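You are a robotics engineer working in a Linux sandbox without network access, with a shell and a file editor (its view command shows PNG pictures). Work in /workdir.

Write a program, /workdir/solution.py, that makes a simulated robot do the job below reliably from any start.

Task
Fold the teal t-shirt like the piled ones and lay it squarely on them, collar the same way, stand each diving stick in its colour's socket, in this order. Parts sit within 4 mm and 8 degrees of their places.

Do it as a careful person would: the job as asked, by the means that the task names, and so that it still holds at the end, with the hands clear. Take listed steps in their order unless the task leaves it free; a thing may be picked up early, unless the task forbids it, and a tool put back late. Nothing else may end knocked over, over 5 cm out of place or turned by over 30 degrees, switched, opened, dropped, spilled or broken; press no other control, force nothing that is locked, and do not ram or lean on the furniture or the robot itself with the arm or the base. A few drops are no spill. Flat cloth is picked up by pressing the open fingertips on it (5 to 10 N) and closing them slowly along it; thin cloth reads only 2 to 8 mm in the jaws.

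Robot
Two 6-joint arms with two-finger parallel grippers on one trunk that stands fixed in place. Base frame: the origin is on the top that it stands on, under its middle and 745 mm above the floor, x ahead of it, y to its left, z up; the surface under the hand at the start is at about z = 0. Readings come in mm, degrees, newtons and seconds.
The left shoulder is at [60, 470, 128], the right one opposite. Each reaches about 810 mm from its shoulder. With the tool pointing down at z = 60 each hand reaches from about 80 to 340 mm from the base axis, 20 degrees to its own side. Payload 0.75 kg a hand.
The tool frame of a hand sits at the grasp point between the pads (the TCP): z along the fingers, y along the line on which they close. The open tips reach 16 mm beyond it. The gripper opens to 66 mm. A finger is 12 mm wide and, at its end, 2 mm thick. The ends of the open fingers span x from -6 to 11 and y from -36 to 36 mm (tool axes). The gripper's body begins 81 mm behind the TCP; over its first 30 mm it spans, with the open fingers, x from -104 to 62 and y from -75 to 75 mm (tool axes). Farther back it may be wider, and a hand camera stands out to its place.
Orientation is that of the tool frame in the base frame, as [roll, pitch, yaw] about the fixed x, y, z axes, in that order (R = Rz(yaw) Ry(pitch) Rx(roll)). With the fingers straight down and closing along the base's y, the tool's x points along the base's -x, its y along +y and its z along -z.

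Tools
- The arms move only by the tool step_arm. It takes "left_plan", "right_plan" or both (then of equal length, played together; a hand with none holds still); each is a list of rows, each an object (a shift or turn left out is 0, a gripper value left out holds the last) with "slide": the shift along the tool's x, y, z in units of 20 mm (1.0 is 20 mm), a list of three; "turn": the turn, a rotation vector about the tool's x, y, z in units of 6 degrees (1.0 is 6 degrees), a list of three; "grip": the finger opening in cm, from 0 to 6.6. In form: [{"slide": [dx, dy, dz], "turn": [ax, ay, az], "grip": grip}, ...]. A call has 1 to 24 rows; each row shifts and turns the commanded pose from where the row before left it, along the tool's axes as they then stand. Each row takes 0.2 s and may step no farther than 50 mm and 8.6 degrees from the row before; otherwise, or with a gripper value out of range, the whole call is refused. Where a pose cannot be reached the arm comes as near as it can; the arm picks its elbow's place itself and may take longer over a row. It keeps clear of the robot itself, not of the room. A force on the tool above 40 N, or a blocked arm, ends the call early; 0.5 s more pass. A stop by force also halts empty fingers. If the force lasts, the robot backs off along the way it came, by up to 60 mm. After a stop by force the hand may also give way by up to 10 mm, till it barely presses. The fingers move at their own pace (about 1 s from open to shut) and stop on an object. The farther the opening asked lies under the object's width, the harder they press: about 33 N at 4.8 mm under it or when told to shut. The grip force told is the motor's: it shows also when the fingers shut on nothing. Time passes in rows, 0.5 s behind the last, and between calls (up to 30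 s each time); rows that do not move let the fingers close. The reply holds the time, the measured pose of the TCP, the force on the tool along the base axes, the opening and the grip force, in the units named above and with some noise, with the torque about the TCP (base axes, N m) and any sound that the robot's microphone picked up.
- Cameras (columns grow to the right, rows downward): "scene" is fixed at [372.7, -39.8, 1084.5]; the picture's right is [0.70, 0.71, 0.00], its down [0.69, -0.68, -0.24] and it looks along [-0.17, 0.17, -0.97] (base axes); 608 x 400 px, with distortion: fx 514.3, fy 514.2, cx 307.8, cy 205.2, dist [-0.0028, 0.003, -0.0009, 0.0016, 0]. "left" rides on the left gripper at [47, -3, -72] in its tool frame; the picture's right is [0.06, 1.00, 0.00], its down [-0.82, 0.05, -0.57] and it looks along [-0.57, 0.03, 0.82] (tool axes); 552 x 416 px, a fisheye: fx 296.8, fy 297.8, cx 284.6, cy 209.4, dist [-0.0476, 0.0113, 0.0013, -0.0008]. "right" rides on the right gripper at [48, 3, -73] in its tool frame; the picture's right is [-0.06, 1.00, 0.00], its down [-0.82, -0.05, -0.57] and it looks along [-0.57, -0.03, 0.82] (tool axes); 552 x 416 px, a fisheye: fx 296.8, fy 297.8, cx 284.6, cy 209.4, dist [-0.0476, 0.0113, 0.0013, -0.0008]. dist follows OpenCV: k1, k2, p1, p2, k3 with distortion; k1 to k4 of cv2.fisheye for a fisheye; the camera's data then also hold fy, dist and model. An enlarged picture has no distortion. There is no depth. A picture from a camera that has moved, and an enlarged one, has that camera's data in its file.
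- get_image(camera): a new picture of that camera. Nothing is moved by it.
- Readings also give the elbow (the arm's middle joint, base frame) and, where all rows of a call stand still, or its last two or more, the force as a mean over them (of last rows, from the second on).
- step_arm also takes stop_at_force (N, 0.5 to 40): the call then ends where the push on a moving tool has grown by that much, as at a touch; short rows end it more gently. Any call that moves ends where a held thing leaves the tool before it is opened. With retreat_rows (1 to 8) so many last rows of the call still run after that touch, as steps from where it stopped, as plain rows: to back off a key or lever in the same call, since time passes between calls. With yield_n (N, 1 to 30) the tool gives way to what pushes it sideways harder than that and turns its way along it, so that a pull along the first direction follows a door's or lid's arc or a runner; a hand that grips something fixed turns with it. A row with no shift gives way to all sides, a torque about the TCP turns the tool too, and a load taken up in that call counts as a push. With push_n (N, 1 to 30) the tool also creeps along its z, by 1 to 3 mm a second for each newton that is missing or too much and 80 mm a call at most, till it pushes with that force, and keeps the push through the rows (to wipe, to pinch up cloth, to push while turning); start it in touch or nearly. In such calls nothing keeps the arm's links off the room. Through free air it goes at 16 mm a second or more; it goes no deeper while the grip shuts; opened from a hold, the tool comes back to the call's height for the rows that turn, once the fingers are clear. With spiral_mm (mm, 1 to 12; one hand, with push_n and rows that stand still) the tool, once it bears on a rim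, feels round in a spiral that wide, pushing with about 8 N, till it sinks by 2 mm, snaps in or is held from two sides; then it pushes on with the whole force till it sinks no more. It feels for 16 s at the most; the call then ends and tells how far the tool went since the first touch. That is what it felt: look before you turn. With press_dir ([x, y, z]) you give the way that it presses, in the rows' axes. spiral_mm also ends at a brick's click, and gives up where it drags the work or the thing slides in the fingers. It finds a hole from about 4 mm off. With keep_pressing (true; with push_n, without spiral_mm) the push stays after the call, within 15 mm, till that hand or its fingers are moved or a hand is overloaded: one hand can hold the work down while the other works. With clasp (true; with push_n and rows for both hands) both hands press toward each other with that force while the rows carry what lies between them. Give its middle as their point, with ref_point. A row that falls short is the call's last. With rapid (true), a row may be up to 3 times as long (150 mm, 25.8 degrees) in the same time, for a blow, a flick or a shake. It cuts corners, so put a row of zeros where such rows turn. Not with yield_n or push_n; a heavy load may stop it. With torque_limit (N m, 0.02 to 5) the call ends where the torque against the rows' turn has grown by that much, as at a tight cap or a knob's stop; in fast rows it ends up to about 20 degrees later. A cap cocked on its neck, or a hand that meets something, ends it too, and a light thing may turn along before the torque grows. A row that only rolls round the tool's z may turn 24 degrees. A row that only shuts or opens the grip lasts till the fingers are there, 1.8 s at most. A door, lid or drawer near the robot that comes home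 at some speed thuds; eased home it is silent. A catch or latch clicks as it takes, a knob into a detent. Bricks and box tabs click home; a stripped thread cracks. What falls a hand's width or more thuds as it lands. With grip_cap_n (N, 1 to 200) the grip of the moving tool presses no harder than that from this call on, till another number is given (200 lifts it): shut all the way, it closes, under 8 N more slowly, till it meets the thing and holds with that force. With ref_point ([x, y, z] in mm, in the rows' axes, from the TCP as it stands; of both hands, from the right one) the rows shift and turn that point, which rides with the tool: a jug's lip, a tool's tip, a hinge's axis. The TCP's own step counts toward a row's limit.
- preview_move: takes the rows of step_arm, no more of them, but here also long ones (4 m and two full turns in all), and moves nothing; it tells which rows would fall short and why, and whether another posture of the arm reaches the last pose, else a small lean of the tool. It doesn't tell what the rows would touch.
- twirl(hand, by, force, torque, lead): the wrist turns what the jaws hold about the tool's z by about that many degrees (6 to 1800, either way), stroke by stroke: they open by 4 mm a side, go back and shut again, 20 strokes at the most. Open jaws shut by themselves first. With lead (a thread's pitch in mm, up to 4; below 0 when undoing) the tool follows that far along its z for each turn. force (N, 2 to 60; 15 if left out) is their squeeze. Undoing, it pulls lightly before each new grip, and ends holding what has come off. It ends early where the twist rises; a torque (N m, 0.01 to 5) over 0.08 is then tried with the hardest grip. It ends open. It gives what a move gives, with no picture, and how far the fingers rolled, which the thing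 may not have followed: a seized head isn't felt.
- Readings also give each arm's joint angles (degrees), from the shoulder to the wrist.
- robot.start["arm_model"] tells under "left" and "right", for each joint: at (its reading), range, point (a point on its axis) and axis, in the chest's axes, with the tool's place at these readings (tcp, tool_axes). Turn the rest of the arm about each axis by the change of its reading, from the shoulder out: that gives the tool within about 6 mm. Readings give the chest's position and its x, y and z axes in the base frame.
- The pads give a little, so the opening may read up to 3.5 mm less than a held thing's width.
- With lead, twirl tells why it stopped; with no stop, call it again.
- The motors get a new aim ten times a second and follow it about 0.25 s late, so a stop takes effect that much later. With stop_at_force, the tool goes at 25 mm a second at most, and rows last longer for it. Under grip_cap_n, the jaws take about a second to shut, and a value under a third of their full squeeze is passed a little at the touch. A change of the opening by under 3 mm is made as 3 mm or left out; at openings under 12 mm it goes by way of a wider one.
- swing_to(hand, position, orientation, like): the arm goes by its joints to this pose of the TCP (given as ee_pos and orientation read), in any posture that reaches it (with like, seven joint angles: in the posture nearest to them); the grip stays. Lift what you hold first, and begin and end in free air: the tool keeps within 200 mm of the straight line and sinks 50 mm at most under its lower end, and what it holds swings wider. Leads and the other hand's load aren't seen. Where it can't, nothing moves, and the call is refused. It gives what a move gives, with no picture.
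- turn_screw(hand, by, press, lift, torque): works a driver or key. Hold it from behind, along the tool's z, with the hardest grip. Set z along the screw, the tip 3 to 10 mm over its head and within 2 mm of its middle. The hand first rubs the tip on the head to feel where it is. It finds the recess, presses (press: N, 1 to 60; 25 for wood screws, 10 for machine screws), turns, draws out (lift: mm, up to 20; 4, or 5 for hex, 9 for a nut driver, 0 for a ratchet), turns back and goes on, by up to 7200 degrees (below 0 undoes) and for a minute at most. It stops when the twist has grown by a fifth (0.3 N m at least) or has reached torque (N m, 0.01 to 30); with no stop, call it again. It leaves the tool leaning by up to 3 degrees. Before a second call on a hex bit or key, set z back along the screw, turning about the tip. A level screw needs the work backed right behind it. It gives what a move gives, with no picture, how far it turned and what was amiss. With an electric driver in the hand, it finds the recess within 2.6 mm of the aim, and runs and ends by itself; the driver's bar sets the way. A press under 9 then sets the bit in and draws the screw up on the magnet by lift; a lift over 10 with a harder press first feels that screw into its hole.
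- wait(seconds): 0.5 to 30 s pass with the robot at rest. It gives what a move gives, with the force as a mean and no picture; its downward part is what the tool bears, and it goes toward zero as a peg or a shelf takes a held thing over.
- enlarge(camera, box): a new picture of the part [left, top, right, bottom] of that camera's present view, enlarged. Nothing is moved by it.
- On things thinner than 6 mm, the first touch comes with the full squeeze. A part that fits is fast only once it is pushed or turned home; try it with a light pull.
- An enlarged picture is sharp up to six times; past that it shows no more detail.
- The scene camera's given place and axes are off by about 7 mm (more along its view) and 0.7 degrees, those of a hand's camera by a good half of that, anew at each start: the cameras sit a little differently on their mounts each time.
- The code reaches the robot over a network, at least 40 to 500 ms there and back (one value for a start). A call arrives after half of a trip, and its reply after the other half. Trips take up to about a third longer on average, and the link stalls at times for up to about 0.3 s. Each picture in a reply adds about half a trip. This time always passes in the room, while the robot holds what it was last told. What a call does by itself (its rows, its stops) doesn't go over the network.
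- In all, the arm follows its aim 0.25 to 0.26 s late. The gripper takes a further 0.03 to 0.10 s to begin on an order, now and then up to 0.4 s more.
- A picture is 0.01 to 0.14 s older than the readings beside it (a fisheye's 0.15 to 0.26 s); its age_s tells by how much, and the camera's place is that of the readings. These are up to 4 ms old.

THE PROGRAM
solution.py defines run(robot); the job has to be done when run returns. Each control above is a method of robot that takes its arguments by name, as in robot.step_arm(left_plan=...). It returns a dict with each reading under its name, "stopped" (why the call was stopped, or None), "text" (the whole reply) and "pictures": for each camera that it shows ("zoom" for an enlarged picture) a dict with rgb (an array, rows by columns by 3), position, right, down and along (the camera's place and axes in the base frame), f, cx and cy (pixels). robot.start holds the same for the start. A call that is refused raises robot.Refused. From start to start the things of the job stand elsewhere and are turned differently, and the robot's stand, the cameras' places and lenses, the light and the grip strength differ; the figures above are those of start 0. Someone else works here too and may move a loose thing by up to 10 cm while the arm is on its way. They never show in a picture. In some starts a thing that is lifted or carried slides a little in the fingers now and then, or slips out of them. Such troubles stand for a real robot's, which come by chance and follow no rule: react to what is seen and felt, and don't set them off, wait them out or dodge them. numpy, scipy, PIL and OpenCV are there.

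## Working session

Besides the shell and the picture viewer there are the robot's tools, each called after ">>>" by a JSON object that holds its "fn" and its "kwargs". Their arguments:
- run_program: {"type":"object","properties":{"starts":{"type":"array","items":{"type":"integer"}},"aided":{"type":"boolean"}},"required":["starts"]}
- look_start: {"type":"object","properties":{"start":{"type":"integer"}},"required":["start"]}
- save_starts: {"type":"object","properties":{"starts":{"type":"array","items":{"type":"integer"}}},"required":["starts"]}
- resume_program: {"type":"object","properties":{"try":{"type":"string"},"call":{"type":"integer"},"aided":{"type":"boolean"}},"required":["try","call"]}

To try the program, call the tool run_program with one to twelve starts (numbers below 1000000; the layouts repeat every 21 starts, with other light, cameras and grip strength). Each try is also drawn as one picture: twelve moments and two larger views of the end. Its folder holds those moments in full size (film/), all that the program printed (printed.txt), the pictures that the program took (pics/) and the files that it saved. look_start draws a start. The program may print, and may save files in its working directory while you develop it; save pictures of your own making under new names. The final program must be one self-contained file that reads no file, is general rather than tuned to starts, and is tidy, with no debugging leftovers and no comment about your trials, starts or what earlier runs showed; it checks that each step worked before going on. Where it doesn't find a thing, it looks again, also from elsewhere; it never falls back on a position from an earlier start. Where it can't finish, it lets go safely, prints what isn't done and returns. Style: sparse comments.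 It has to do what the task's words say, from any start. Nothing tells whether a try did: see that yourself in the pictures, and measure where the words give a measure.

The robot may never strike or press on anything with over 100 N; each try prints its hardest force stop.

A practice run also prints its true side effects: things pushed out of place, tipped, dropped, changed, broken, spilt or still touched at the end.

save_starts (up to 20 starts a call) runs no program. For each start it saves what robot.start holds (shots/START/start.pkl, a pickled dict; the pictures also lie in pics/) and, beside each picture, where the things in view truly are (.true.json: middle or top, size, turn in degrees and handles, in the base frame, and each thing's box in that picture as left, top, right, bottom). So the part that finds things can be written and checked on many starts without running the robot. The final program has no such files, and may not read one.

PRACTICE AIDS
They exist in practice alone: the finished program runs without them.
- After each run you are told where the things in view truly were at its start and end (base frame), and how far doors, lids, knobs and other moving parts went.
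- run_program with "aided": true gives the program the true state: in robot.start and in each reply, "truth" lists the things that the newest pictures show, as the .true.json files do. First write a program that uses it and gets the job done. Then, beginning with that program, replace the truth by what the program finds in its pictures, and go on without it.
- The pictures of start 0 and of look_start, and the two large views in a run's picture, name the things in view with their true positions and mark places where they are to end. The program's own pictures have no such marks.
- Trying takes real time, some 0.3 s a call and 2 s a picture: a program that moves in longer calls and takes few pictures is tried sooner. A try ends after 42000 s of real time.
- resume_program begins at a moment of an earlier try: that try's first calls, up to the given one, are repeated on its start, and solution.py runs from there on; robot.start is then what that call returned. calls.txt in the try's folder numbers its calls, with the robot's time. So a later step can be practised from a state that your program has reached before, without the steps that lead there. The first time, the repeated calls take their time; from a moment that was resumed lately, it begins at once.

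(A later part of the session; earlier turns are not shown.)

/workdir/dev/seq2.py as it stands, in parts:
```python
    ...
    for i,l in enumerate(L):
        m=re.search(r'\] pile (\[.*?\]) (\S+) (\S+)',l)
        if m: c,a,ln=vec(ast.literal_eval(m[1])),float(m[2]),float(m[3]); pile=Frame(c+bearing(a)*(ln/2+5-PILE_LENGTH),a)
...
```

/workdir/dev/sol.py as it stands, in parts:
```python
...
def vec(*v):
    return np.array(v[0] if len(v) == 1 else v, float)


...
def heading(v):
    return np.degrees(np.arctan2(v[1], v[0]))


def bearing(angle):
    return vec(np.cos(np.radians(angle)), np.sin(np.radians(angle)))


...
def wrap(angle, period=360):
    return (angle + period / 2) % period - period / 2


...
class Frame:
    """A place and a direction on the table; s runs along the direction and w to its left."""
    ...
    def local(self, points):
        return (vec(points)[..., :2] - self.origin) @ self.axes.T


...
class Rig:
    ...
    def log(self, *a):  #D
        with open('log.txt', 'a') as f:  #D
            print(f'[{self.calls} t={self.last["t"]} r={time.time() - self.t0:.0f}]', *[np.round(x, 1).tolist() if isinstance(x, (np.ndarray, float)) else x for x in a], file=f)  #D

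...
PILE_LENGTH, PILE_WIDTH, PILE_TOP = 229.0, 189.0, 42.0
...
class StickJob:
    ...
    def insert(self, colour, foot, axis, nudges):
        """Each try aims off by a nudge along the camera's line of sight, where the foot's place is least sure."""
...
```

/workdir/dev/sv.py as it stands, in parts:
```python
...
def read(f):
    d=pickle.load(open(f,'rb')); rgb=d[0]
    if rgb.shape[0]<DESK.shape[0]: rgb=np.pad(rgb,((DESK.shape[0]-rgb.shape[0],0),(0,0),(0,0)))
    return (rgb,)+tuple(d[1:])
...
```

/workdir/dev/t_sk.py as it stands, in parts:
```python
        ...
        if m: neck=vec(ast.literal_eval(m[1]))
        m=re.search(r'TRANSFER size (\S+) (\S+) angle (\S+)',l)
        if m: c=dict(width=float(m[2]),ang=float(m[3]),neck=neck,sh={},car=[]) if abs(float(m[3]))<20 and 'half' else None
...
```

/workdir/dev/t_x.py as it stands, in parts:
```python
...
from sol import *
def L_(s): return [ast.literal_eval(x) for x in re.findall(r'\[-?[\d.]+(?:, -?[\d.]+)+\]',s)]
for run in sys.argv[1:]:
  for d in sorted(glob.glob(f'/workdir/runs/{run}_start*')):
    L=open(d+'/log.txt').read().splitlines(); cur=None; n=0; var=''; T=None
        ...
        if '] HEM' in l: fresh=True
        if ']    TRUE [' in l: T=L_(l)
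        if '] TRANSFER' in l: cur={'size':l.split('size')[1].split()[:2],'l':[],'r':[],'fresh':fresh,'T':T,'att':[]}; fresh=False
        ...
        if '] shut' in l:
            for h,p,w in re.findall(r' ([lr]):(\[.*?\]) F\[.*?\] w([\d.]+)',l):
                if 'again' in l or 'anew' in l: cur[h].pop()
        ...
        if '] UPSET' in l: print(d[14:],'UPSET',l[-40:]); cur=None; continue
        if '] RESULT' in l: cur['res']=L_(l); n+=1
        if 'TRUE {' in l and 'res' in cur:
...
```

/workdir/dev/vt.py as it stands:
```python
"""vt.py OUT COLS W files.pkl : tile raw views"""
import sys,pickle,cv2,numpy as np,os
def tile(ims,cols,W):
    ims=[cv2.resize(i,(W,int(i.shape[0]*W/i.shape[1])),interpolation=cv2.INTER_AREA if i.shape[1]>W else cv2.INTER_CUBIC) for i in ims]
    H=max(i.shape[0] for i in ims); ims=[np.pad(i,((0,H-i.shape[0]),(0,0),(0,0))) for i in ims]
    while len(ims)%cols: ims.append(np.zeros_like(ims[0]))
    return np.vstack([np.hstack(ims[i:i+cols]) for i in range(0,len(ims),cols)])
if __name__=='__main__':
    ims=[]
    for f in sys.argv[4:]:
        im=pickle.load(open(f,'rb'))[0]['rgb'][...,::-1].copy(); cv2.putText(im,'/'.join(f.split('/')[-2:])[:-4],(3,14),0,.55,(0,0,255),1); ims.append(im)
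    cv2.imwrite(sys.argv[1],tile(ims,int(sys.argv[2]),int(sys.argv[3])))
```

View /tmp/a.png

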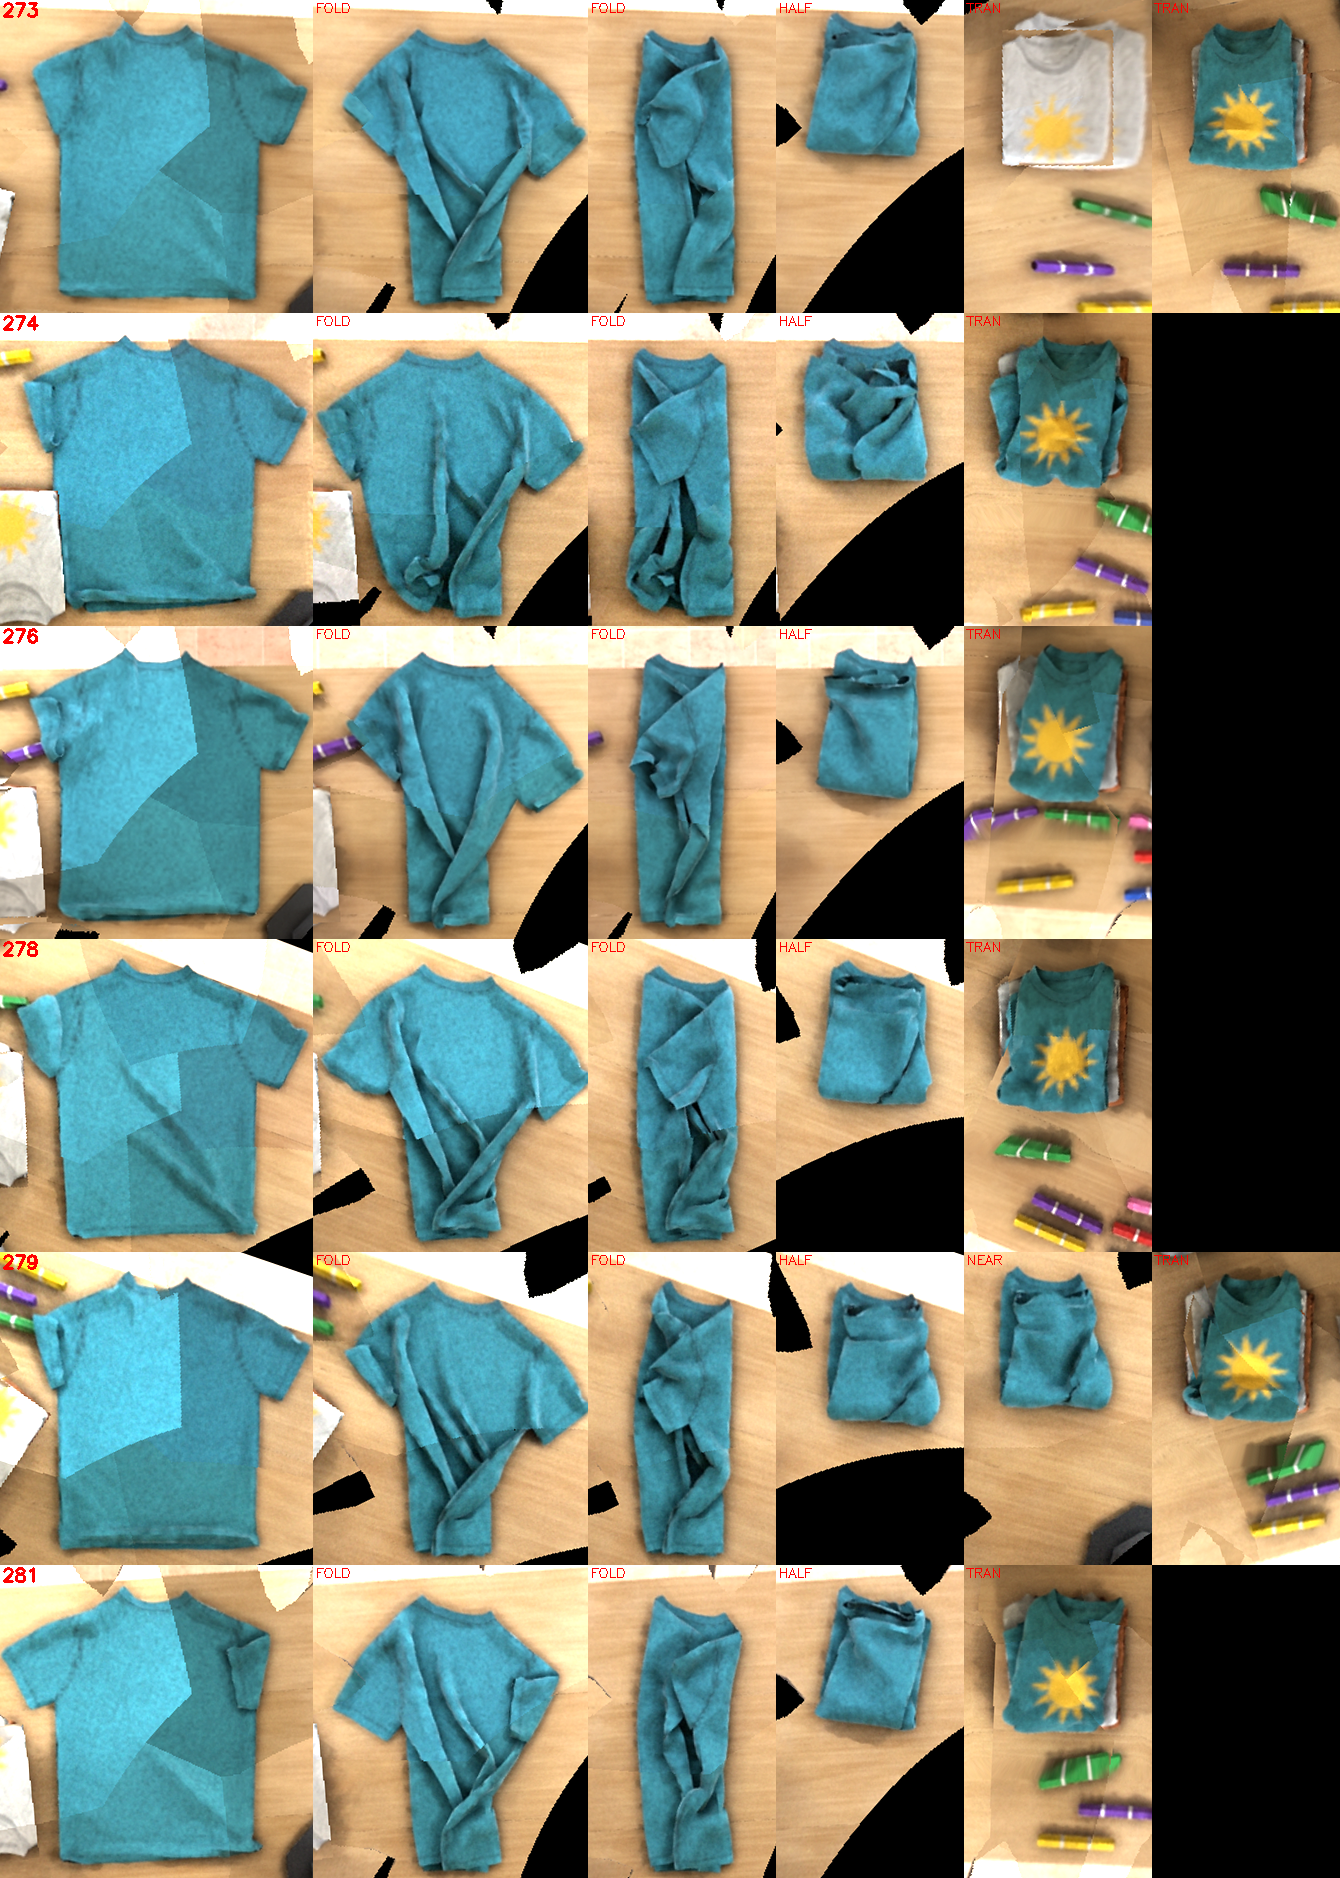

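View /tmp/b.png

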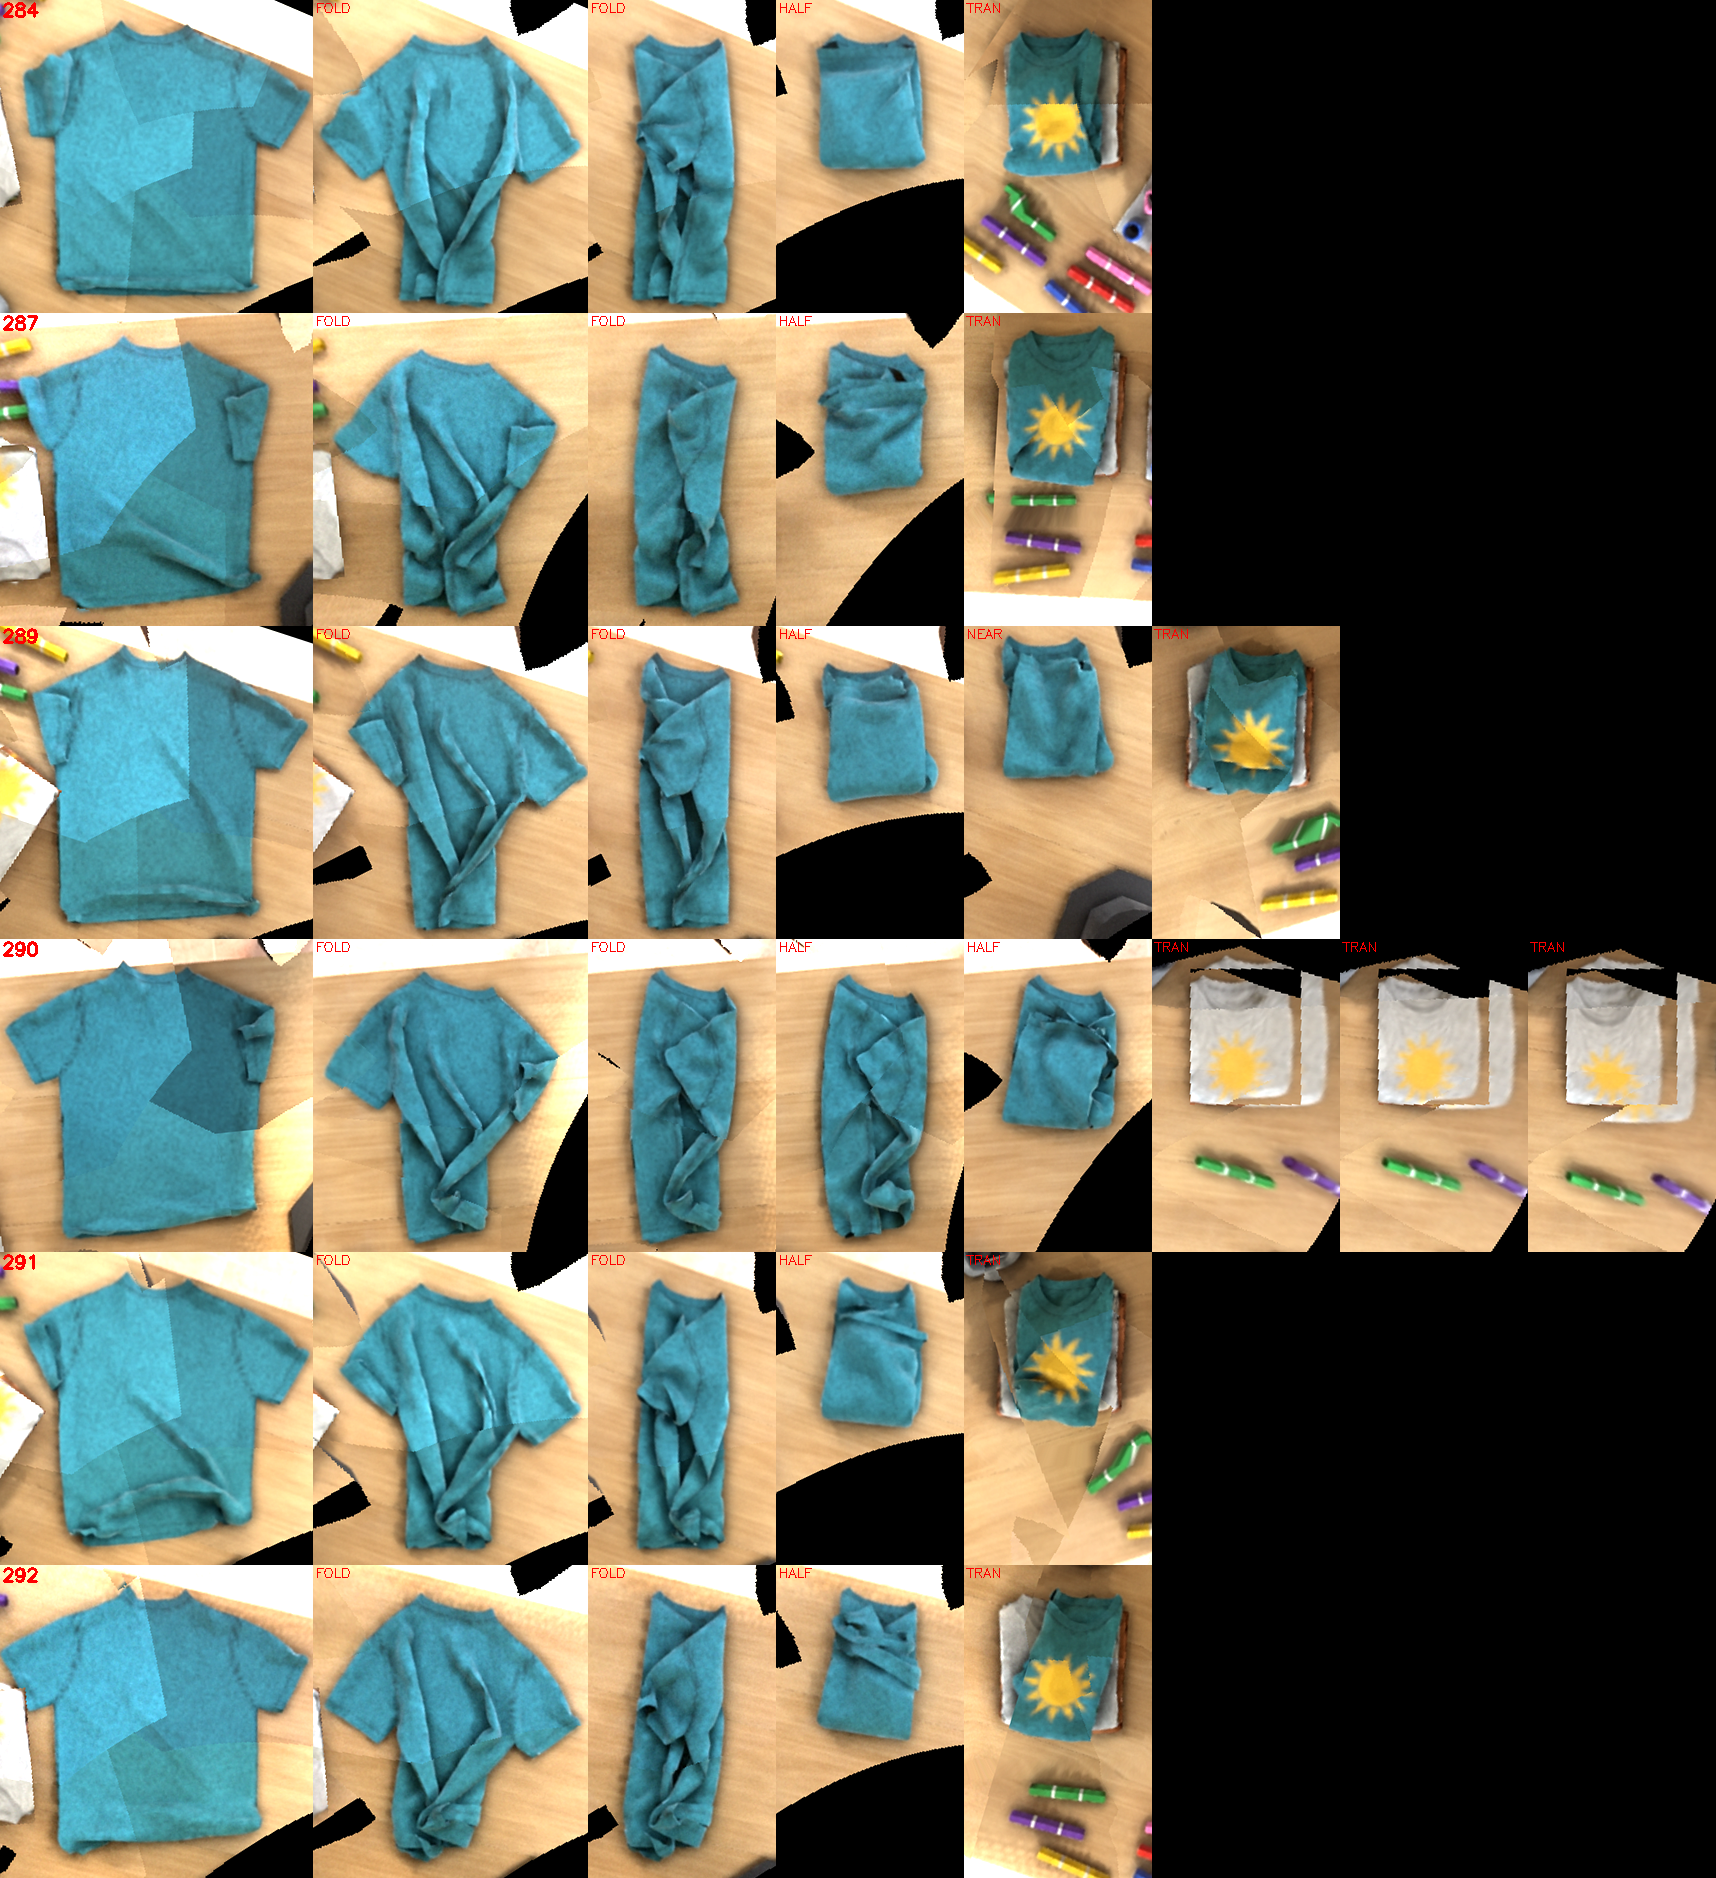

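```bash
cd /workdir/runs; sed -n '/^\[222 /,/^\[229 /p' 027_start273/log.txt | cut -c1-1100 | grep -v "plan \|grips"; grep "plan " 027_start273/log.txt | tail -2; echo; sed -n '/^\[182 /,/^\[207 /p' 027_start290/log.txt | cut -c1-1000| grep -v "plan \|grips\|TRUE\|survey\|sides\|follow\|pile"
```

```text
[222 t=409.6 r=2742] VARIANT 60.0
[222 t=409.6 r=2742] TRANSFER size 216.1 177.5 angle -2.9
[224 t=419.6 r=2756]   hover right [4.8, 6.6, -54.0] edge off 2.0 shift [0.0, 0.0]
[226 t=422.7 r=2759]   hover left [-20.1, 32.6, -17.5] edge off 2.0 shift [-1.0, -5.2]
[227 t=424.2 r=2760] SHORT 0 2 [[-21.0, 8.0, 36.0], [-14.0, -18.0, 52.0]] t: 424.2 left_ee_pos: [334.7, -55.4, 63.5] left_orientation: [149.3, 24.3, 77.1] left_contact_force: [-3.8, 8.0, 1.7] left_wrist_torque: [0.22, 0.09, 0.08] left_width: 50.4 left_grasp_force: 0.1 left_joint angles: [66.2, 31.0, 0.0, 85.6, -24.4, 28.7, -12.1] left_elbow: [142.9, 282.0, 354.0] right_ee_pos: [321.4, -199.7, 86.2] right_orientation: [-143.2, 28.2, -76.3] right_contact_force: [-3.1, -4.8, 3.3] right_wrist_torque: [-0.17, 0.25, -0.03] right_width: 50.0 right_grasp_force: 0.0 right_joint angles: [46.0, -8.1, 0.0, 141.5, 0.3, 1.5, -48.4] right_elbow: [72.1, -458.0, 433.1] right hand out of reach, approached as far as the arm can: row 1 (row 1: the arm can't take that pose from this posture; short by 18.0 mm and 0.0 degrees) left joints allow a turn about the tool's z of: [160.0, -180.0] right joints allow a turn about the tool's z of: [280.0, -230.0] chest position: [-0.1, -0.1, 
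[227 t=424.2 r=2760] astray l:[336, -71, 54] F[-4, 8, 2] w50.4 g0.1 r:[336, -204, 70] F[-3, -5, 3] w50.0 g0.0 
[228 t=425.2 r=2761] UNLOCK right [46.0, -8.0, 141.5, 0.0, 1.5, -48.2] [46.0, -33.0, 141.5, 0.0, 35.0, -48.2]
[229 t=429.0 r=2764] UPSET the fingers did not take the cloth
[247 t=468.3 r=2965]   plan left cost 21.3 far 631 twist,lean,fwd [0, 20, 19] [0, 20, -28]
[247 t=468.3 r=2966]   plan right cost 35.5 far 414 twist,lean,fwd [0, -34, 16] [0, -34, -32]

[182 t=348.6 r=2302] VARIANT 48.0
[182 t=348.6 r=2302] TRANSFER size 230.2 173.1 angle -5.7
[184 t=359.1 r=2317]   hover right [-1.0, 14.7, -32.3] edge off 2.0 shift [0.0, 0.0]
[186 t=362.5 r=2321]   hover left [8.5, 33.3, -44.4] edge off -2.0 shift [4.2, 2.9]
[187 t=364.1 r=2327] astray l:[268, -114, 39] F[-5, 12, 2] w49.7 g0.2 r:[243, -209, 47] F[0, 0, 6] w50.4 g0.2 
[189 t=366.7 r=2356] UPSET the fingers did not take the cloth
[200 t=383.9 r=2374] VARIANT 48.0
[200 t=383.9 r=2374] TRANSFER size 229.6 173.3 angle -4.6
[202 t=394.9 r=2389]   hover right [-2.7, 6.4, -42.8] edge off 2.0 shift [0.0, 0.0]
[204 t=398.6 r=2392]   hover left [1.8, 15.6, -42.9] edge off 2.0 shift [0.0, 0.0]
[205 t=400.6 r=2394] SHORT 0 4 [[-17.0, 11.0, 36.0], [-14.0, -19.0, 63.0]] t: 400.6 left_ee_pos: [266.8, -87.9, 64.5] left_orientation: [146.1, 33.2, 60.7] left_contact_force: [-2.5, 11.0, 3.0] left_wrist_torque: [0.23, 0.16, 0.07] left_width: 49.7 left_grasp_force: 0.0 left_joint angles: [70.0, 28.8, 0.0, 93.2, -5.5, 12.1, -34.0] left_elbow: [127.3, 285.0, 362.0] right_ee_pos: [248.5, -224.2, 105.1] right_orientation: [-141.2, 31.7, -71.7] right_contact_force: [-1.6, 1.7, 5.1] right_wrist_torque: [-0.24, 0.14, -0.11] right_width: 50.1 right_grasp_force: 0.1 right_joint angles: [53.5, -25.2, 0.0, 153.8, -26.3, 3.4, -17.9] right_elbow: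 [16.0, -530.0, 425.0] right hand out of reach, approached as far as the arm can: row 1 (row 1: the arm can't take that pose from this posture; short by 26.0 mm and 1.0 degrees) left joints allow a turn about the tool's z of: [140.0, -210.0] right joints allow a turn about the tool's z of: [200.0, -180.0] chest position: [0.1, -0.1
[205 t=400.6 r=2394] astray l:[263, -107, 55] F[-2, 11, 3] w49.7 g0.0 r:[261, -235, 82] F[-2, 2, 5] w50.1 g0.1 
[206 t=401.6 r=2395] UNLOCK right [53.6, -25.2, 153.8, -28.7, 3.4, -15.9] [53.6, -50.2, 153.8, 0.0, 35.0, -44.6]
[207 t=405.1 r=2398] UPSET the fingers did not take the cloth
```

```bash
cd /workdir/dev; grep -h "hover right" /workdir/runs/02[2347]_start*/log.txt | python -c "
import sys,re,numpy as np
q=np.array([[float(x) for x in re.search(r'\[(-?[\d.]+), (-?[\d.]+), (-?[\d.]+)\]',l).groups()] for l in sys.stdin])
print(len(q),np.histogram(q[:,1],[-120,-18,-8,0,8,14,18,25,35,60,130]))"; for d in /workdir/runs/027_start*; do echo "${d##*start} $(sed -n '/TRANSFER/,/RESULT/p' $d/log.txt | grep -E "hover" | sed -e 's/.*hover \(.\)[a-z]* \(\[[^]]*\]\).*/\1\2/' | tr '\n' ' ') $(sed -n '/TRANSFER/,/RESULT/p' $d/log.txt | grep 'plan ' | tail -2 | sed -e 's/.*plan//; s/twist,lean,fwd//' | tr '\n' ' ')"; done; grep -c "SHORT\|astray" /workdir/runs/02[2347]_start*/log.txt | grep -v ":0"
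```

```text
273 r[4.8, 6.6, -54.0] l[-20.1, 32.6, -17.5] r[40.0, 26.1, -97.4] l[-8.3, 52.5, 155.6]   left cost 21.3 far 631  [0, 20, 19] [0, 20, -28]  right cost 35.5 far 414  [0, -34, 16] [0, -34, -32] 
274 r[-9.8, 39.7, 134.8] l[-7.5, 63.8, 153.3]   left cost 238.4 far 688  [0, 20, 19] [0, 20, -37]  right cost 37.5 far 376  [0, -10, 20] [0, -20, -37] 
276 r[12.3, 39.9, 127.5] l[-7.6, 25.9, -31.5]   left cost 29.4 far 680  [0, 34, 24] [0, 40, -23]  right cost 50.5 far 360  [0, -20, 9] [0, -35, -32] 
278 r[28.0, 43.7, 76.2] l[-40.0, 45.3, 9.7]   left cost 25.9 far 685  [0, 34, 24] [0, 40, -23]  right cost 24.1 far 408  [0, -20, 19] [-7, -39, -19] 
279 r[41.2, 54.6, -132.4] l[-39.7, 48.3, 22.2]   left cost 24.2 far 714  [0, 40, 23] [0, 34, -24]  right cost 31.1 far 320  [0, -28, 18] [0, -34, -24] 
281 r[-9.8, 43.9, 142.4] l[-15.4, 46.3, 151.5]   left cost 26.4 far 675  [0, 20, 28] [0, 20, -28]  right cost 39.8 far 375  [8, -13, 18] [0, -20, -28] 
284 r[33.6, 33.2, 63.3] l[-47.1, 48.9, 19.2]   left cost 25.4 far 663  [0, 34, 24] [0, 40, -23]  right cost 30.2 far 422  [0, -20, 28] [-16, -50, 6] 
287 r[46.1, 35.1, -111.6] l[-27.7, 37.4, -12.7]   left cost 25.4 far 669  [0, 28, 26] [0, 46, -20]  right cost 48.3 far 355  [-8, -36, 12] [0, -28, -35] 
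289 r[34.7, 60.7, -139.4] l[-53.0, 52.1, 33.7]   left cost 227.7 far 725  [0, 46, 20] [0, 34, -24]  right cost 28.7 far 301  [0, -28, 18] [0, -34, -24] 
290 r[-1.0, 14.7, -32.3] l[8.5, 33.3, -44.4] r[-2.7, 6.4, -42.8] l[1.8, 15.6, -42.9] r[-8.4, 5.5, -19.8] l[-3.3, 15.8, -36.8]   left cost 26.9 far 630  [0, 40, 23] [0, 34, -24]  right cost 71.9 far 333  [8, -37, 20] [0, -34, -32] 
291 r[50.4, 52.2, -128.0] l[-35.5, 46.1, 7.7]   left cost 22.7 far 698  [0, 34, 24] [0, 40, -23]  right cost 61.2 far 378  [0, -34, 16] [0, -34, -32] 
292 r[21.1, 37.9, 93.5] l[-24.3, 45.0, -10.0]   left cost 29.4 far 725  [0, 34, 24] [0, 40, -23]  right cost 21.6 far 349  [0, -20, 19] [0, -35, -24] 
/workdir/runs/022_start168/log.txt:1
/workdir/runs/022_start169/log.txt:3
/workdir/runs/023_start192/log.txt:2
/workdir/runs/023_start194/log.txt:1
/workdir/runs/023_start198/log.txt:1
/workdir/runs/024_start213/log.txt:1
/workdir/runs/024_start227/log.txt:1
/workdir/runs/024_start230/log.txt:1
/workdir/runs/027_start273/log.txt:3
/workdir/runs/027_start279/log.txt:1
/workdir/runs/027_start290/log.txt:7
/workdir/runs/027_start292/log.txt:1Traceback (most recent call last):
  File "<string>", line 3, in <module>
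    q=np.array([[float(x) for x in re.search(r'\[(-?[\d.]+), (-?[\d.]+), (-?[\d.]+)\]',l).groups()] for l in sys.stdin])
                                   ^^^^^^^^^^^^^^^^^^^^^^^^^^^^^^^^^^^^^^^^^^^^^^^^^^^^^^^^^^^^^
AttributeError: 'NoneType' object has no attribute 'groups'
```

```bash
cd /workdir/dev; cat > t_y.py <<'EOF'
"""t_y.py RUN.. : landing geometry"""
import sys,glob,re,ast; sys.path.insert(0,'/workdir/dev')
from sol import *
def L_(s): return [ast.literal_eval(x) for x in re.findall(r'\[-?[\d.]+(?:, -?[\d.]+)+\]',s)]
rows=[]
for run in sys.argv[1:]:
  for d in sorted(glob.glob(f'/workdir/runs/{run}_start*')):
    L=open(d+'/log.txt').read().splitlines(); cur=None
    for l in L:
        m=re.search(r'\] pile (\[.*?\]) (\S+) (\S+)',l)
        if m: c,a,ln=vec(ast.literal_eval(m[1])),float(m[2]),float(m[3]); pile=Frame(c+bearing(a)*(ln/2+5-PILE_LENGTH),a)
        if ']    TRUE [' in l: T=L_(l)
        if '] TRANSFER' in l: cur={'T':T,'held':[]}
        if cur is None: continue
        if ']   grips' in l: cur['g']=L_(l)
        if ']    HELD' in l: cur['held'].append(L_(l))
        if '] shut' in l:
            for h,p,w in re.findall(r' ([lr]):(\[.*?\]) F\[.*?\] w([\d.]+)',l): cur[h]=ast.literal_eval(p)
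        if ']    goal' in l: cur.setdefault('goals',[]).append(L_(l))
        if '] UPSET' in l: cur=None; continue
        if '] RESULT' in l: cur['res']=L_(l); cur['ang']=float(re.search(r'angle (\S+)',l)[1])
        if 'TRUE {' in l and 'res' in cur:
            t=ast.literal_eval(l[l.index('{'):l.index('}')+1]); w=ast.literal_eval(l[l.index('}')+2:])
            Hs=[]
            for g in cur['goals']: e=vec(g[:2])+vec(g[2:]); Hs.append((Frame(e.mean(0),heading(e[0]-e[1])-90),e[0,2]-e[1,2],e[:,2].mean()))
            H=Hs[-1][0]; pin=vec([cur[h] for h in 'lr']); B=Frame(pin.mean(0),heading(pin[0]-pin[1])-90)
            sw=vec(cur['g'][:2]).T; Bp=Frame(sw.mean(0),heading(sw[0]-sw[1])-90)
            I=lambda v:np.round(v).astype(int).tolist()
            P=Frame(w['centre'],pile.angle)
            print(d[-3:],'seen collar',I(Bp.local((0,0))),'true',I(B.local(cur['T'][4])),'| hang',I(Hs[0][0].local(cur['held'][0][4])),'z',round(cur['held'][0][4][2]),'dz',round(Hs[0][1]),'h',round(Hs[0][2]),'ang',round(Hs[0][0].angle-pile.angle),'| after',I(H.local(t['neck'])),'| H in pile',I(pile.local(H.origin)),round(H.angle-pile.angle,1),'| neck in pile',I(pile.local(t['neck'])),'mid',I(P.local(t['centre'])),'pile err',I(pile.local(w['centre'])-(114.5,0)),round(wrap(w['yaw']-90-pile.angle),1),'top',t['top_z'],'rect',cur['ang'])
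            cur=None
EOF
python t_y.py 027; grep -h "TRUE {" /workdir/runs/027_start281/log.txt | cut -c1-700
```

```text
273 seen collar [186, -1] true [174, 5] | hang [-31, 13] z 20 dz 17 h 202 ang 0 | after [-182, -6] | H in pile [188, 0] -4.5 | neck in pile [7, 8] mid [15, 0] pile err [-3, 1] 0.7 top 79.0 rect -4.5
274 seen collar [197, 3] true [192, 9] | hang [-29, 19] z 29 dz 2 h 216 ang 0 | after [-177, 28] | H in pile [196, -1] -0.4 | neck in pile [19, 28] mid [23, -5] pile err [8, 3] 0.7 top 89.0 rect -1.5
276 seen collar [197, -8] true [195, -8] | hang [-22, 19] z 15 dz 13 h 214 ang -3 | after [-190, 3] | H in pile [195, 0] -8.0 | neck in pile [8, 29] mid [22, 8] pile err [7, 2] 0.1 top 90.0 rect -10.5
278 seen collar [194, 0] true [177, 5] | hang [-21, 18] z 21 dz 6 h 212 ang -1 | after [-186, 16] | H in pile [198, -4] -2.1 | neck in pile [12, 19] mid [20, -4] pile err [3, 4] 0.9 top 84.0 rect -3.5
279 seen collar [190, 5] true [168, 6] | hang [-34, 13] z 21 dz 0 h 208 ang 0 | after [-194, 10] | H in pile [189, 0] -0.9 | neck in pile [-5, 13] mid [20, 6] pile err [-8, -4] 1.1 top 88.0 rect -2.5
281 seen collar [185, 11] true [168, 14] | hang [-22, 33] z 25 dz 10 h 206 ang -4 | after [-175, 32] | H in pile [192, -6] -6.4 | neck in pile [21, 45] mid [18, -3] pile err [4, 0] 0.6 top 88.0 rect -9.0
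284 seen collar [186, -1] true [168, -4] | hang [-22, -1] z 23 dz 3 h 205 ang -4 | after [-173, 5] | H in pile [192, -5] 0.6 | neck in pile [19, -1] mid [30, -11] pile err [0, 4] -0.7 top 90.0 rect 0.5
287 seen collar [193, -39] true [184, -40] | hang [-25, 5] z 6 dz 19 h 214 ang -3 | after [-196, -29] | H in pile [192, -6] -13.4 | neck in pile [-6, 11] mid [9, -6] pile err [1, 0] -0.2 top 91.0 rect -2.0
289 seen collar [197, 3] true [177, 2] | hang [-36, 18] z 20 dz 6 h 214 ang -2 | after [-193, 17] | H in pile [195, -3] -3.4 | neck in pile [3, 25] mid [16, 1] pile err [-4, 0] -0.2 top 91.0 rect -4.5
291 seen collar [198, -23] true [182, -27] | hang [-17, -6] z 23 dz 15 h 218 ang -3 | after [-190, -18] | H in pile [195, -1] -13.1 | neck in pile [6, 25] mid [19, 1] pile err [2, 2] 0.2 top 98.0 rect -3.0
292 seen collar [197, -15] true [185, -6] | hang [-25, 43] z 24 dz 16 h 216 ang -2 | after [-195, 11] | H in pile [198, -2] -10.5 | neck in pile [9, 45] mid [29, 6] pile err [-2, 7] 1.9 top 91.0 rect -13.5
[190 t=334.7 r=2516]    TRUE {'name': 'teal t-shirt', 'centre': [255.0, 118.0, 59.0], 'corners': [[136.0, 82.0, 45.0], [332.0, 41.0, 70.0], [342.0, 189.0, 56.0], [128.0, 216.0, 44.0]], 'top_z': 88.0, 'own_corners': [[174.0, 107.0, 46.0], [185.0, 109.0, 47.0], [237.0, 83.0, 64.0], [221.0, 143.0, 72.0]], 'lies_open': 0.24, 'neck': [138.0, 161.0, 43.0]} {'name': 'folded white t-shirt', 'centre': [237.0, 120.0, 31.0], 'size': [189.0, 229.0, 21.0], 'yaw': 93.0, 'tilt': 0, 'foot_top_z': [21.0, 42.0]}
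[227 t=391.3 r=3010]    TRUE {'name': 'teal t-shirt', 'centre': [249.0, 111.0, 59.0], 'corners': [[118.0, 173.0, 46.0], [145.0, 45.0, 45.0], [330.0, 42.0, 74.0], [333.0, 191.0, 61.0]], 'top_z': 89.0, 'own_corners': [[170.0, 97.0, 47.0], [182.0, 101.0, 46.0], [236.0, 78.0, 61.0], [211.0, 134.0, 70.0]], 'lies_open': 0.22, 'neck': [137.0, 115.0, 43.0]} {'name': 'folded white t-shirt', 'centre': [237.0, 120.0, 31.0], 'size': [189.0, 229.0, 21.0], 'yaw': 93.0, 'tilt': 0, 'foot_top_z': [21.0, 42.0]}
```

```bash
cd /workdir/dev; cat obl.py; python obl.py /tmp/a.png 027 400 4 273 278 279 281 284 287 289
```

```text
"""obl.py OUT RUN W cols starts.. : cropped oblique views of the result"""
import sys,pickle; sys.path.insert(0,'/workdir/dev')
from sol import *
from vt import tile
out,run,W,cols=sys.argv[1:5]; ims=[]
for k in sys.argv[5:]:
    d=f'/workdir/runs/{run}_start{k}'
    for l in [l for l in open(d+'/log.txt') if '] oblique' in l][-2:]:
        im=pickle.load(open(f'{d}/v{int(l[1:].split()[0]):03d}.pkl','rb'))[0]['rgb']
        m=cv2.morphologyEx(coloured(im.astype(np.float32),'teal').astype(np.uint8),cv2.MORPH_OPEN,np.ones((5,5))); y,x=np.nonzero(m)
        cy,cx=(int(np.median(y)),int(np.median(x))) if len(y) else (200,270)
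        im=np.pad(im,((120,120),(190,190),(0,0)))[cy+10:cy+250,cx:cx+380,::-1]; im=np.clip(im*(150/np.percentile(im.max(2),70)),0,255).astype(np.uint8).copy()
        cv2.putText(im,k,(3,18),0,.7,(0,0,255),2); ims.append(im)
cv2.imwrite(out,tile(ims,int(cols),int(W)))
```

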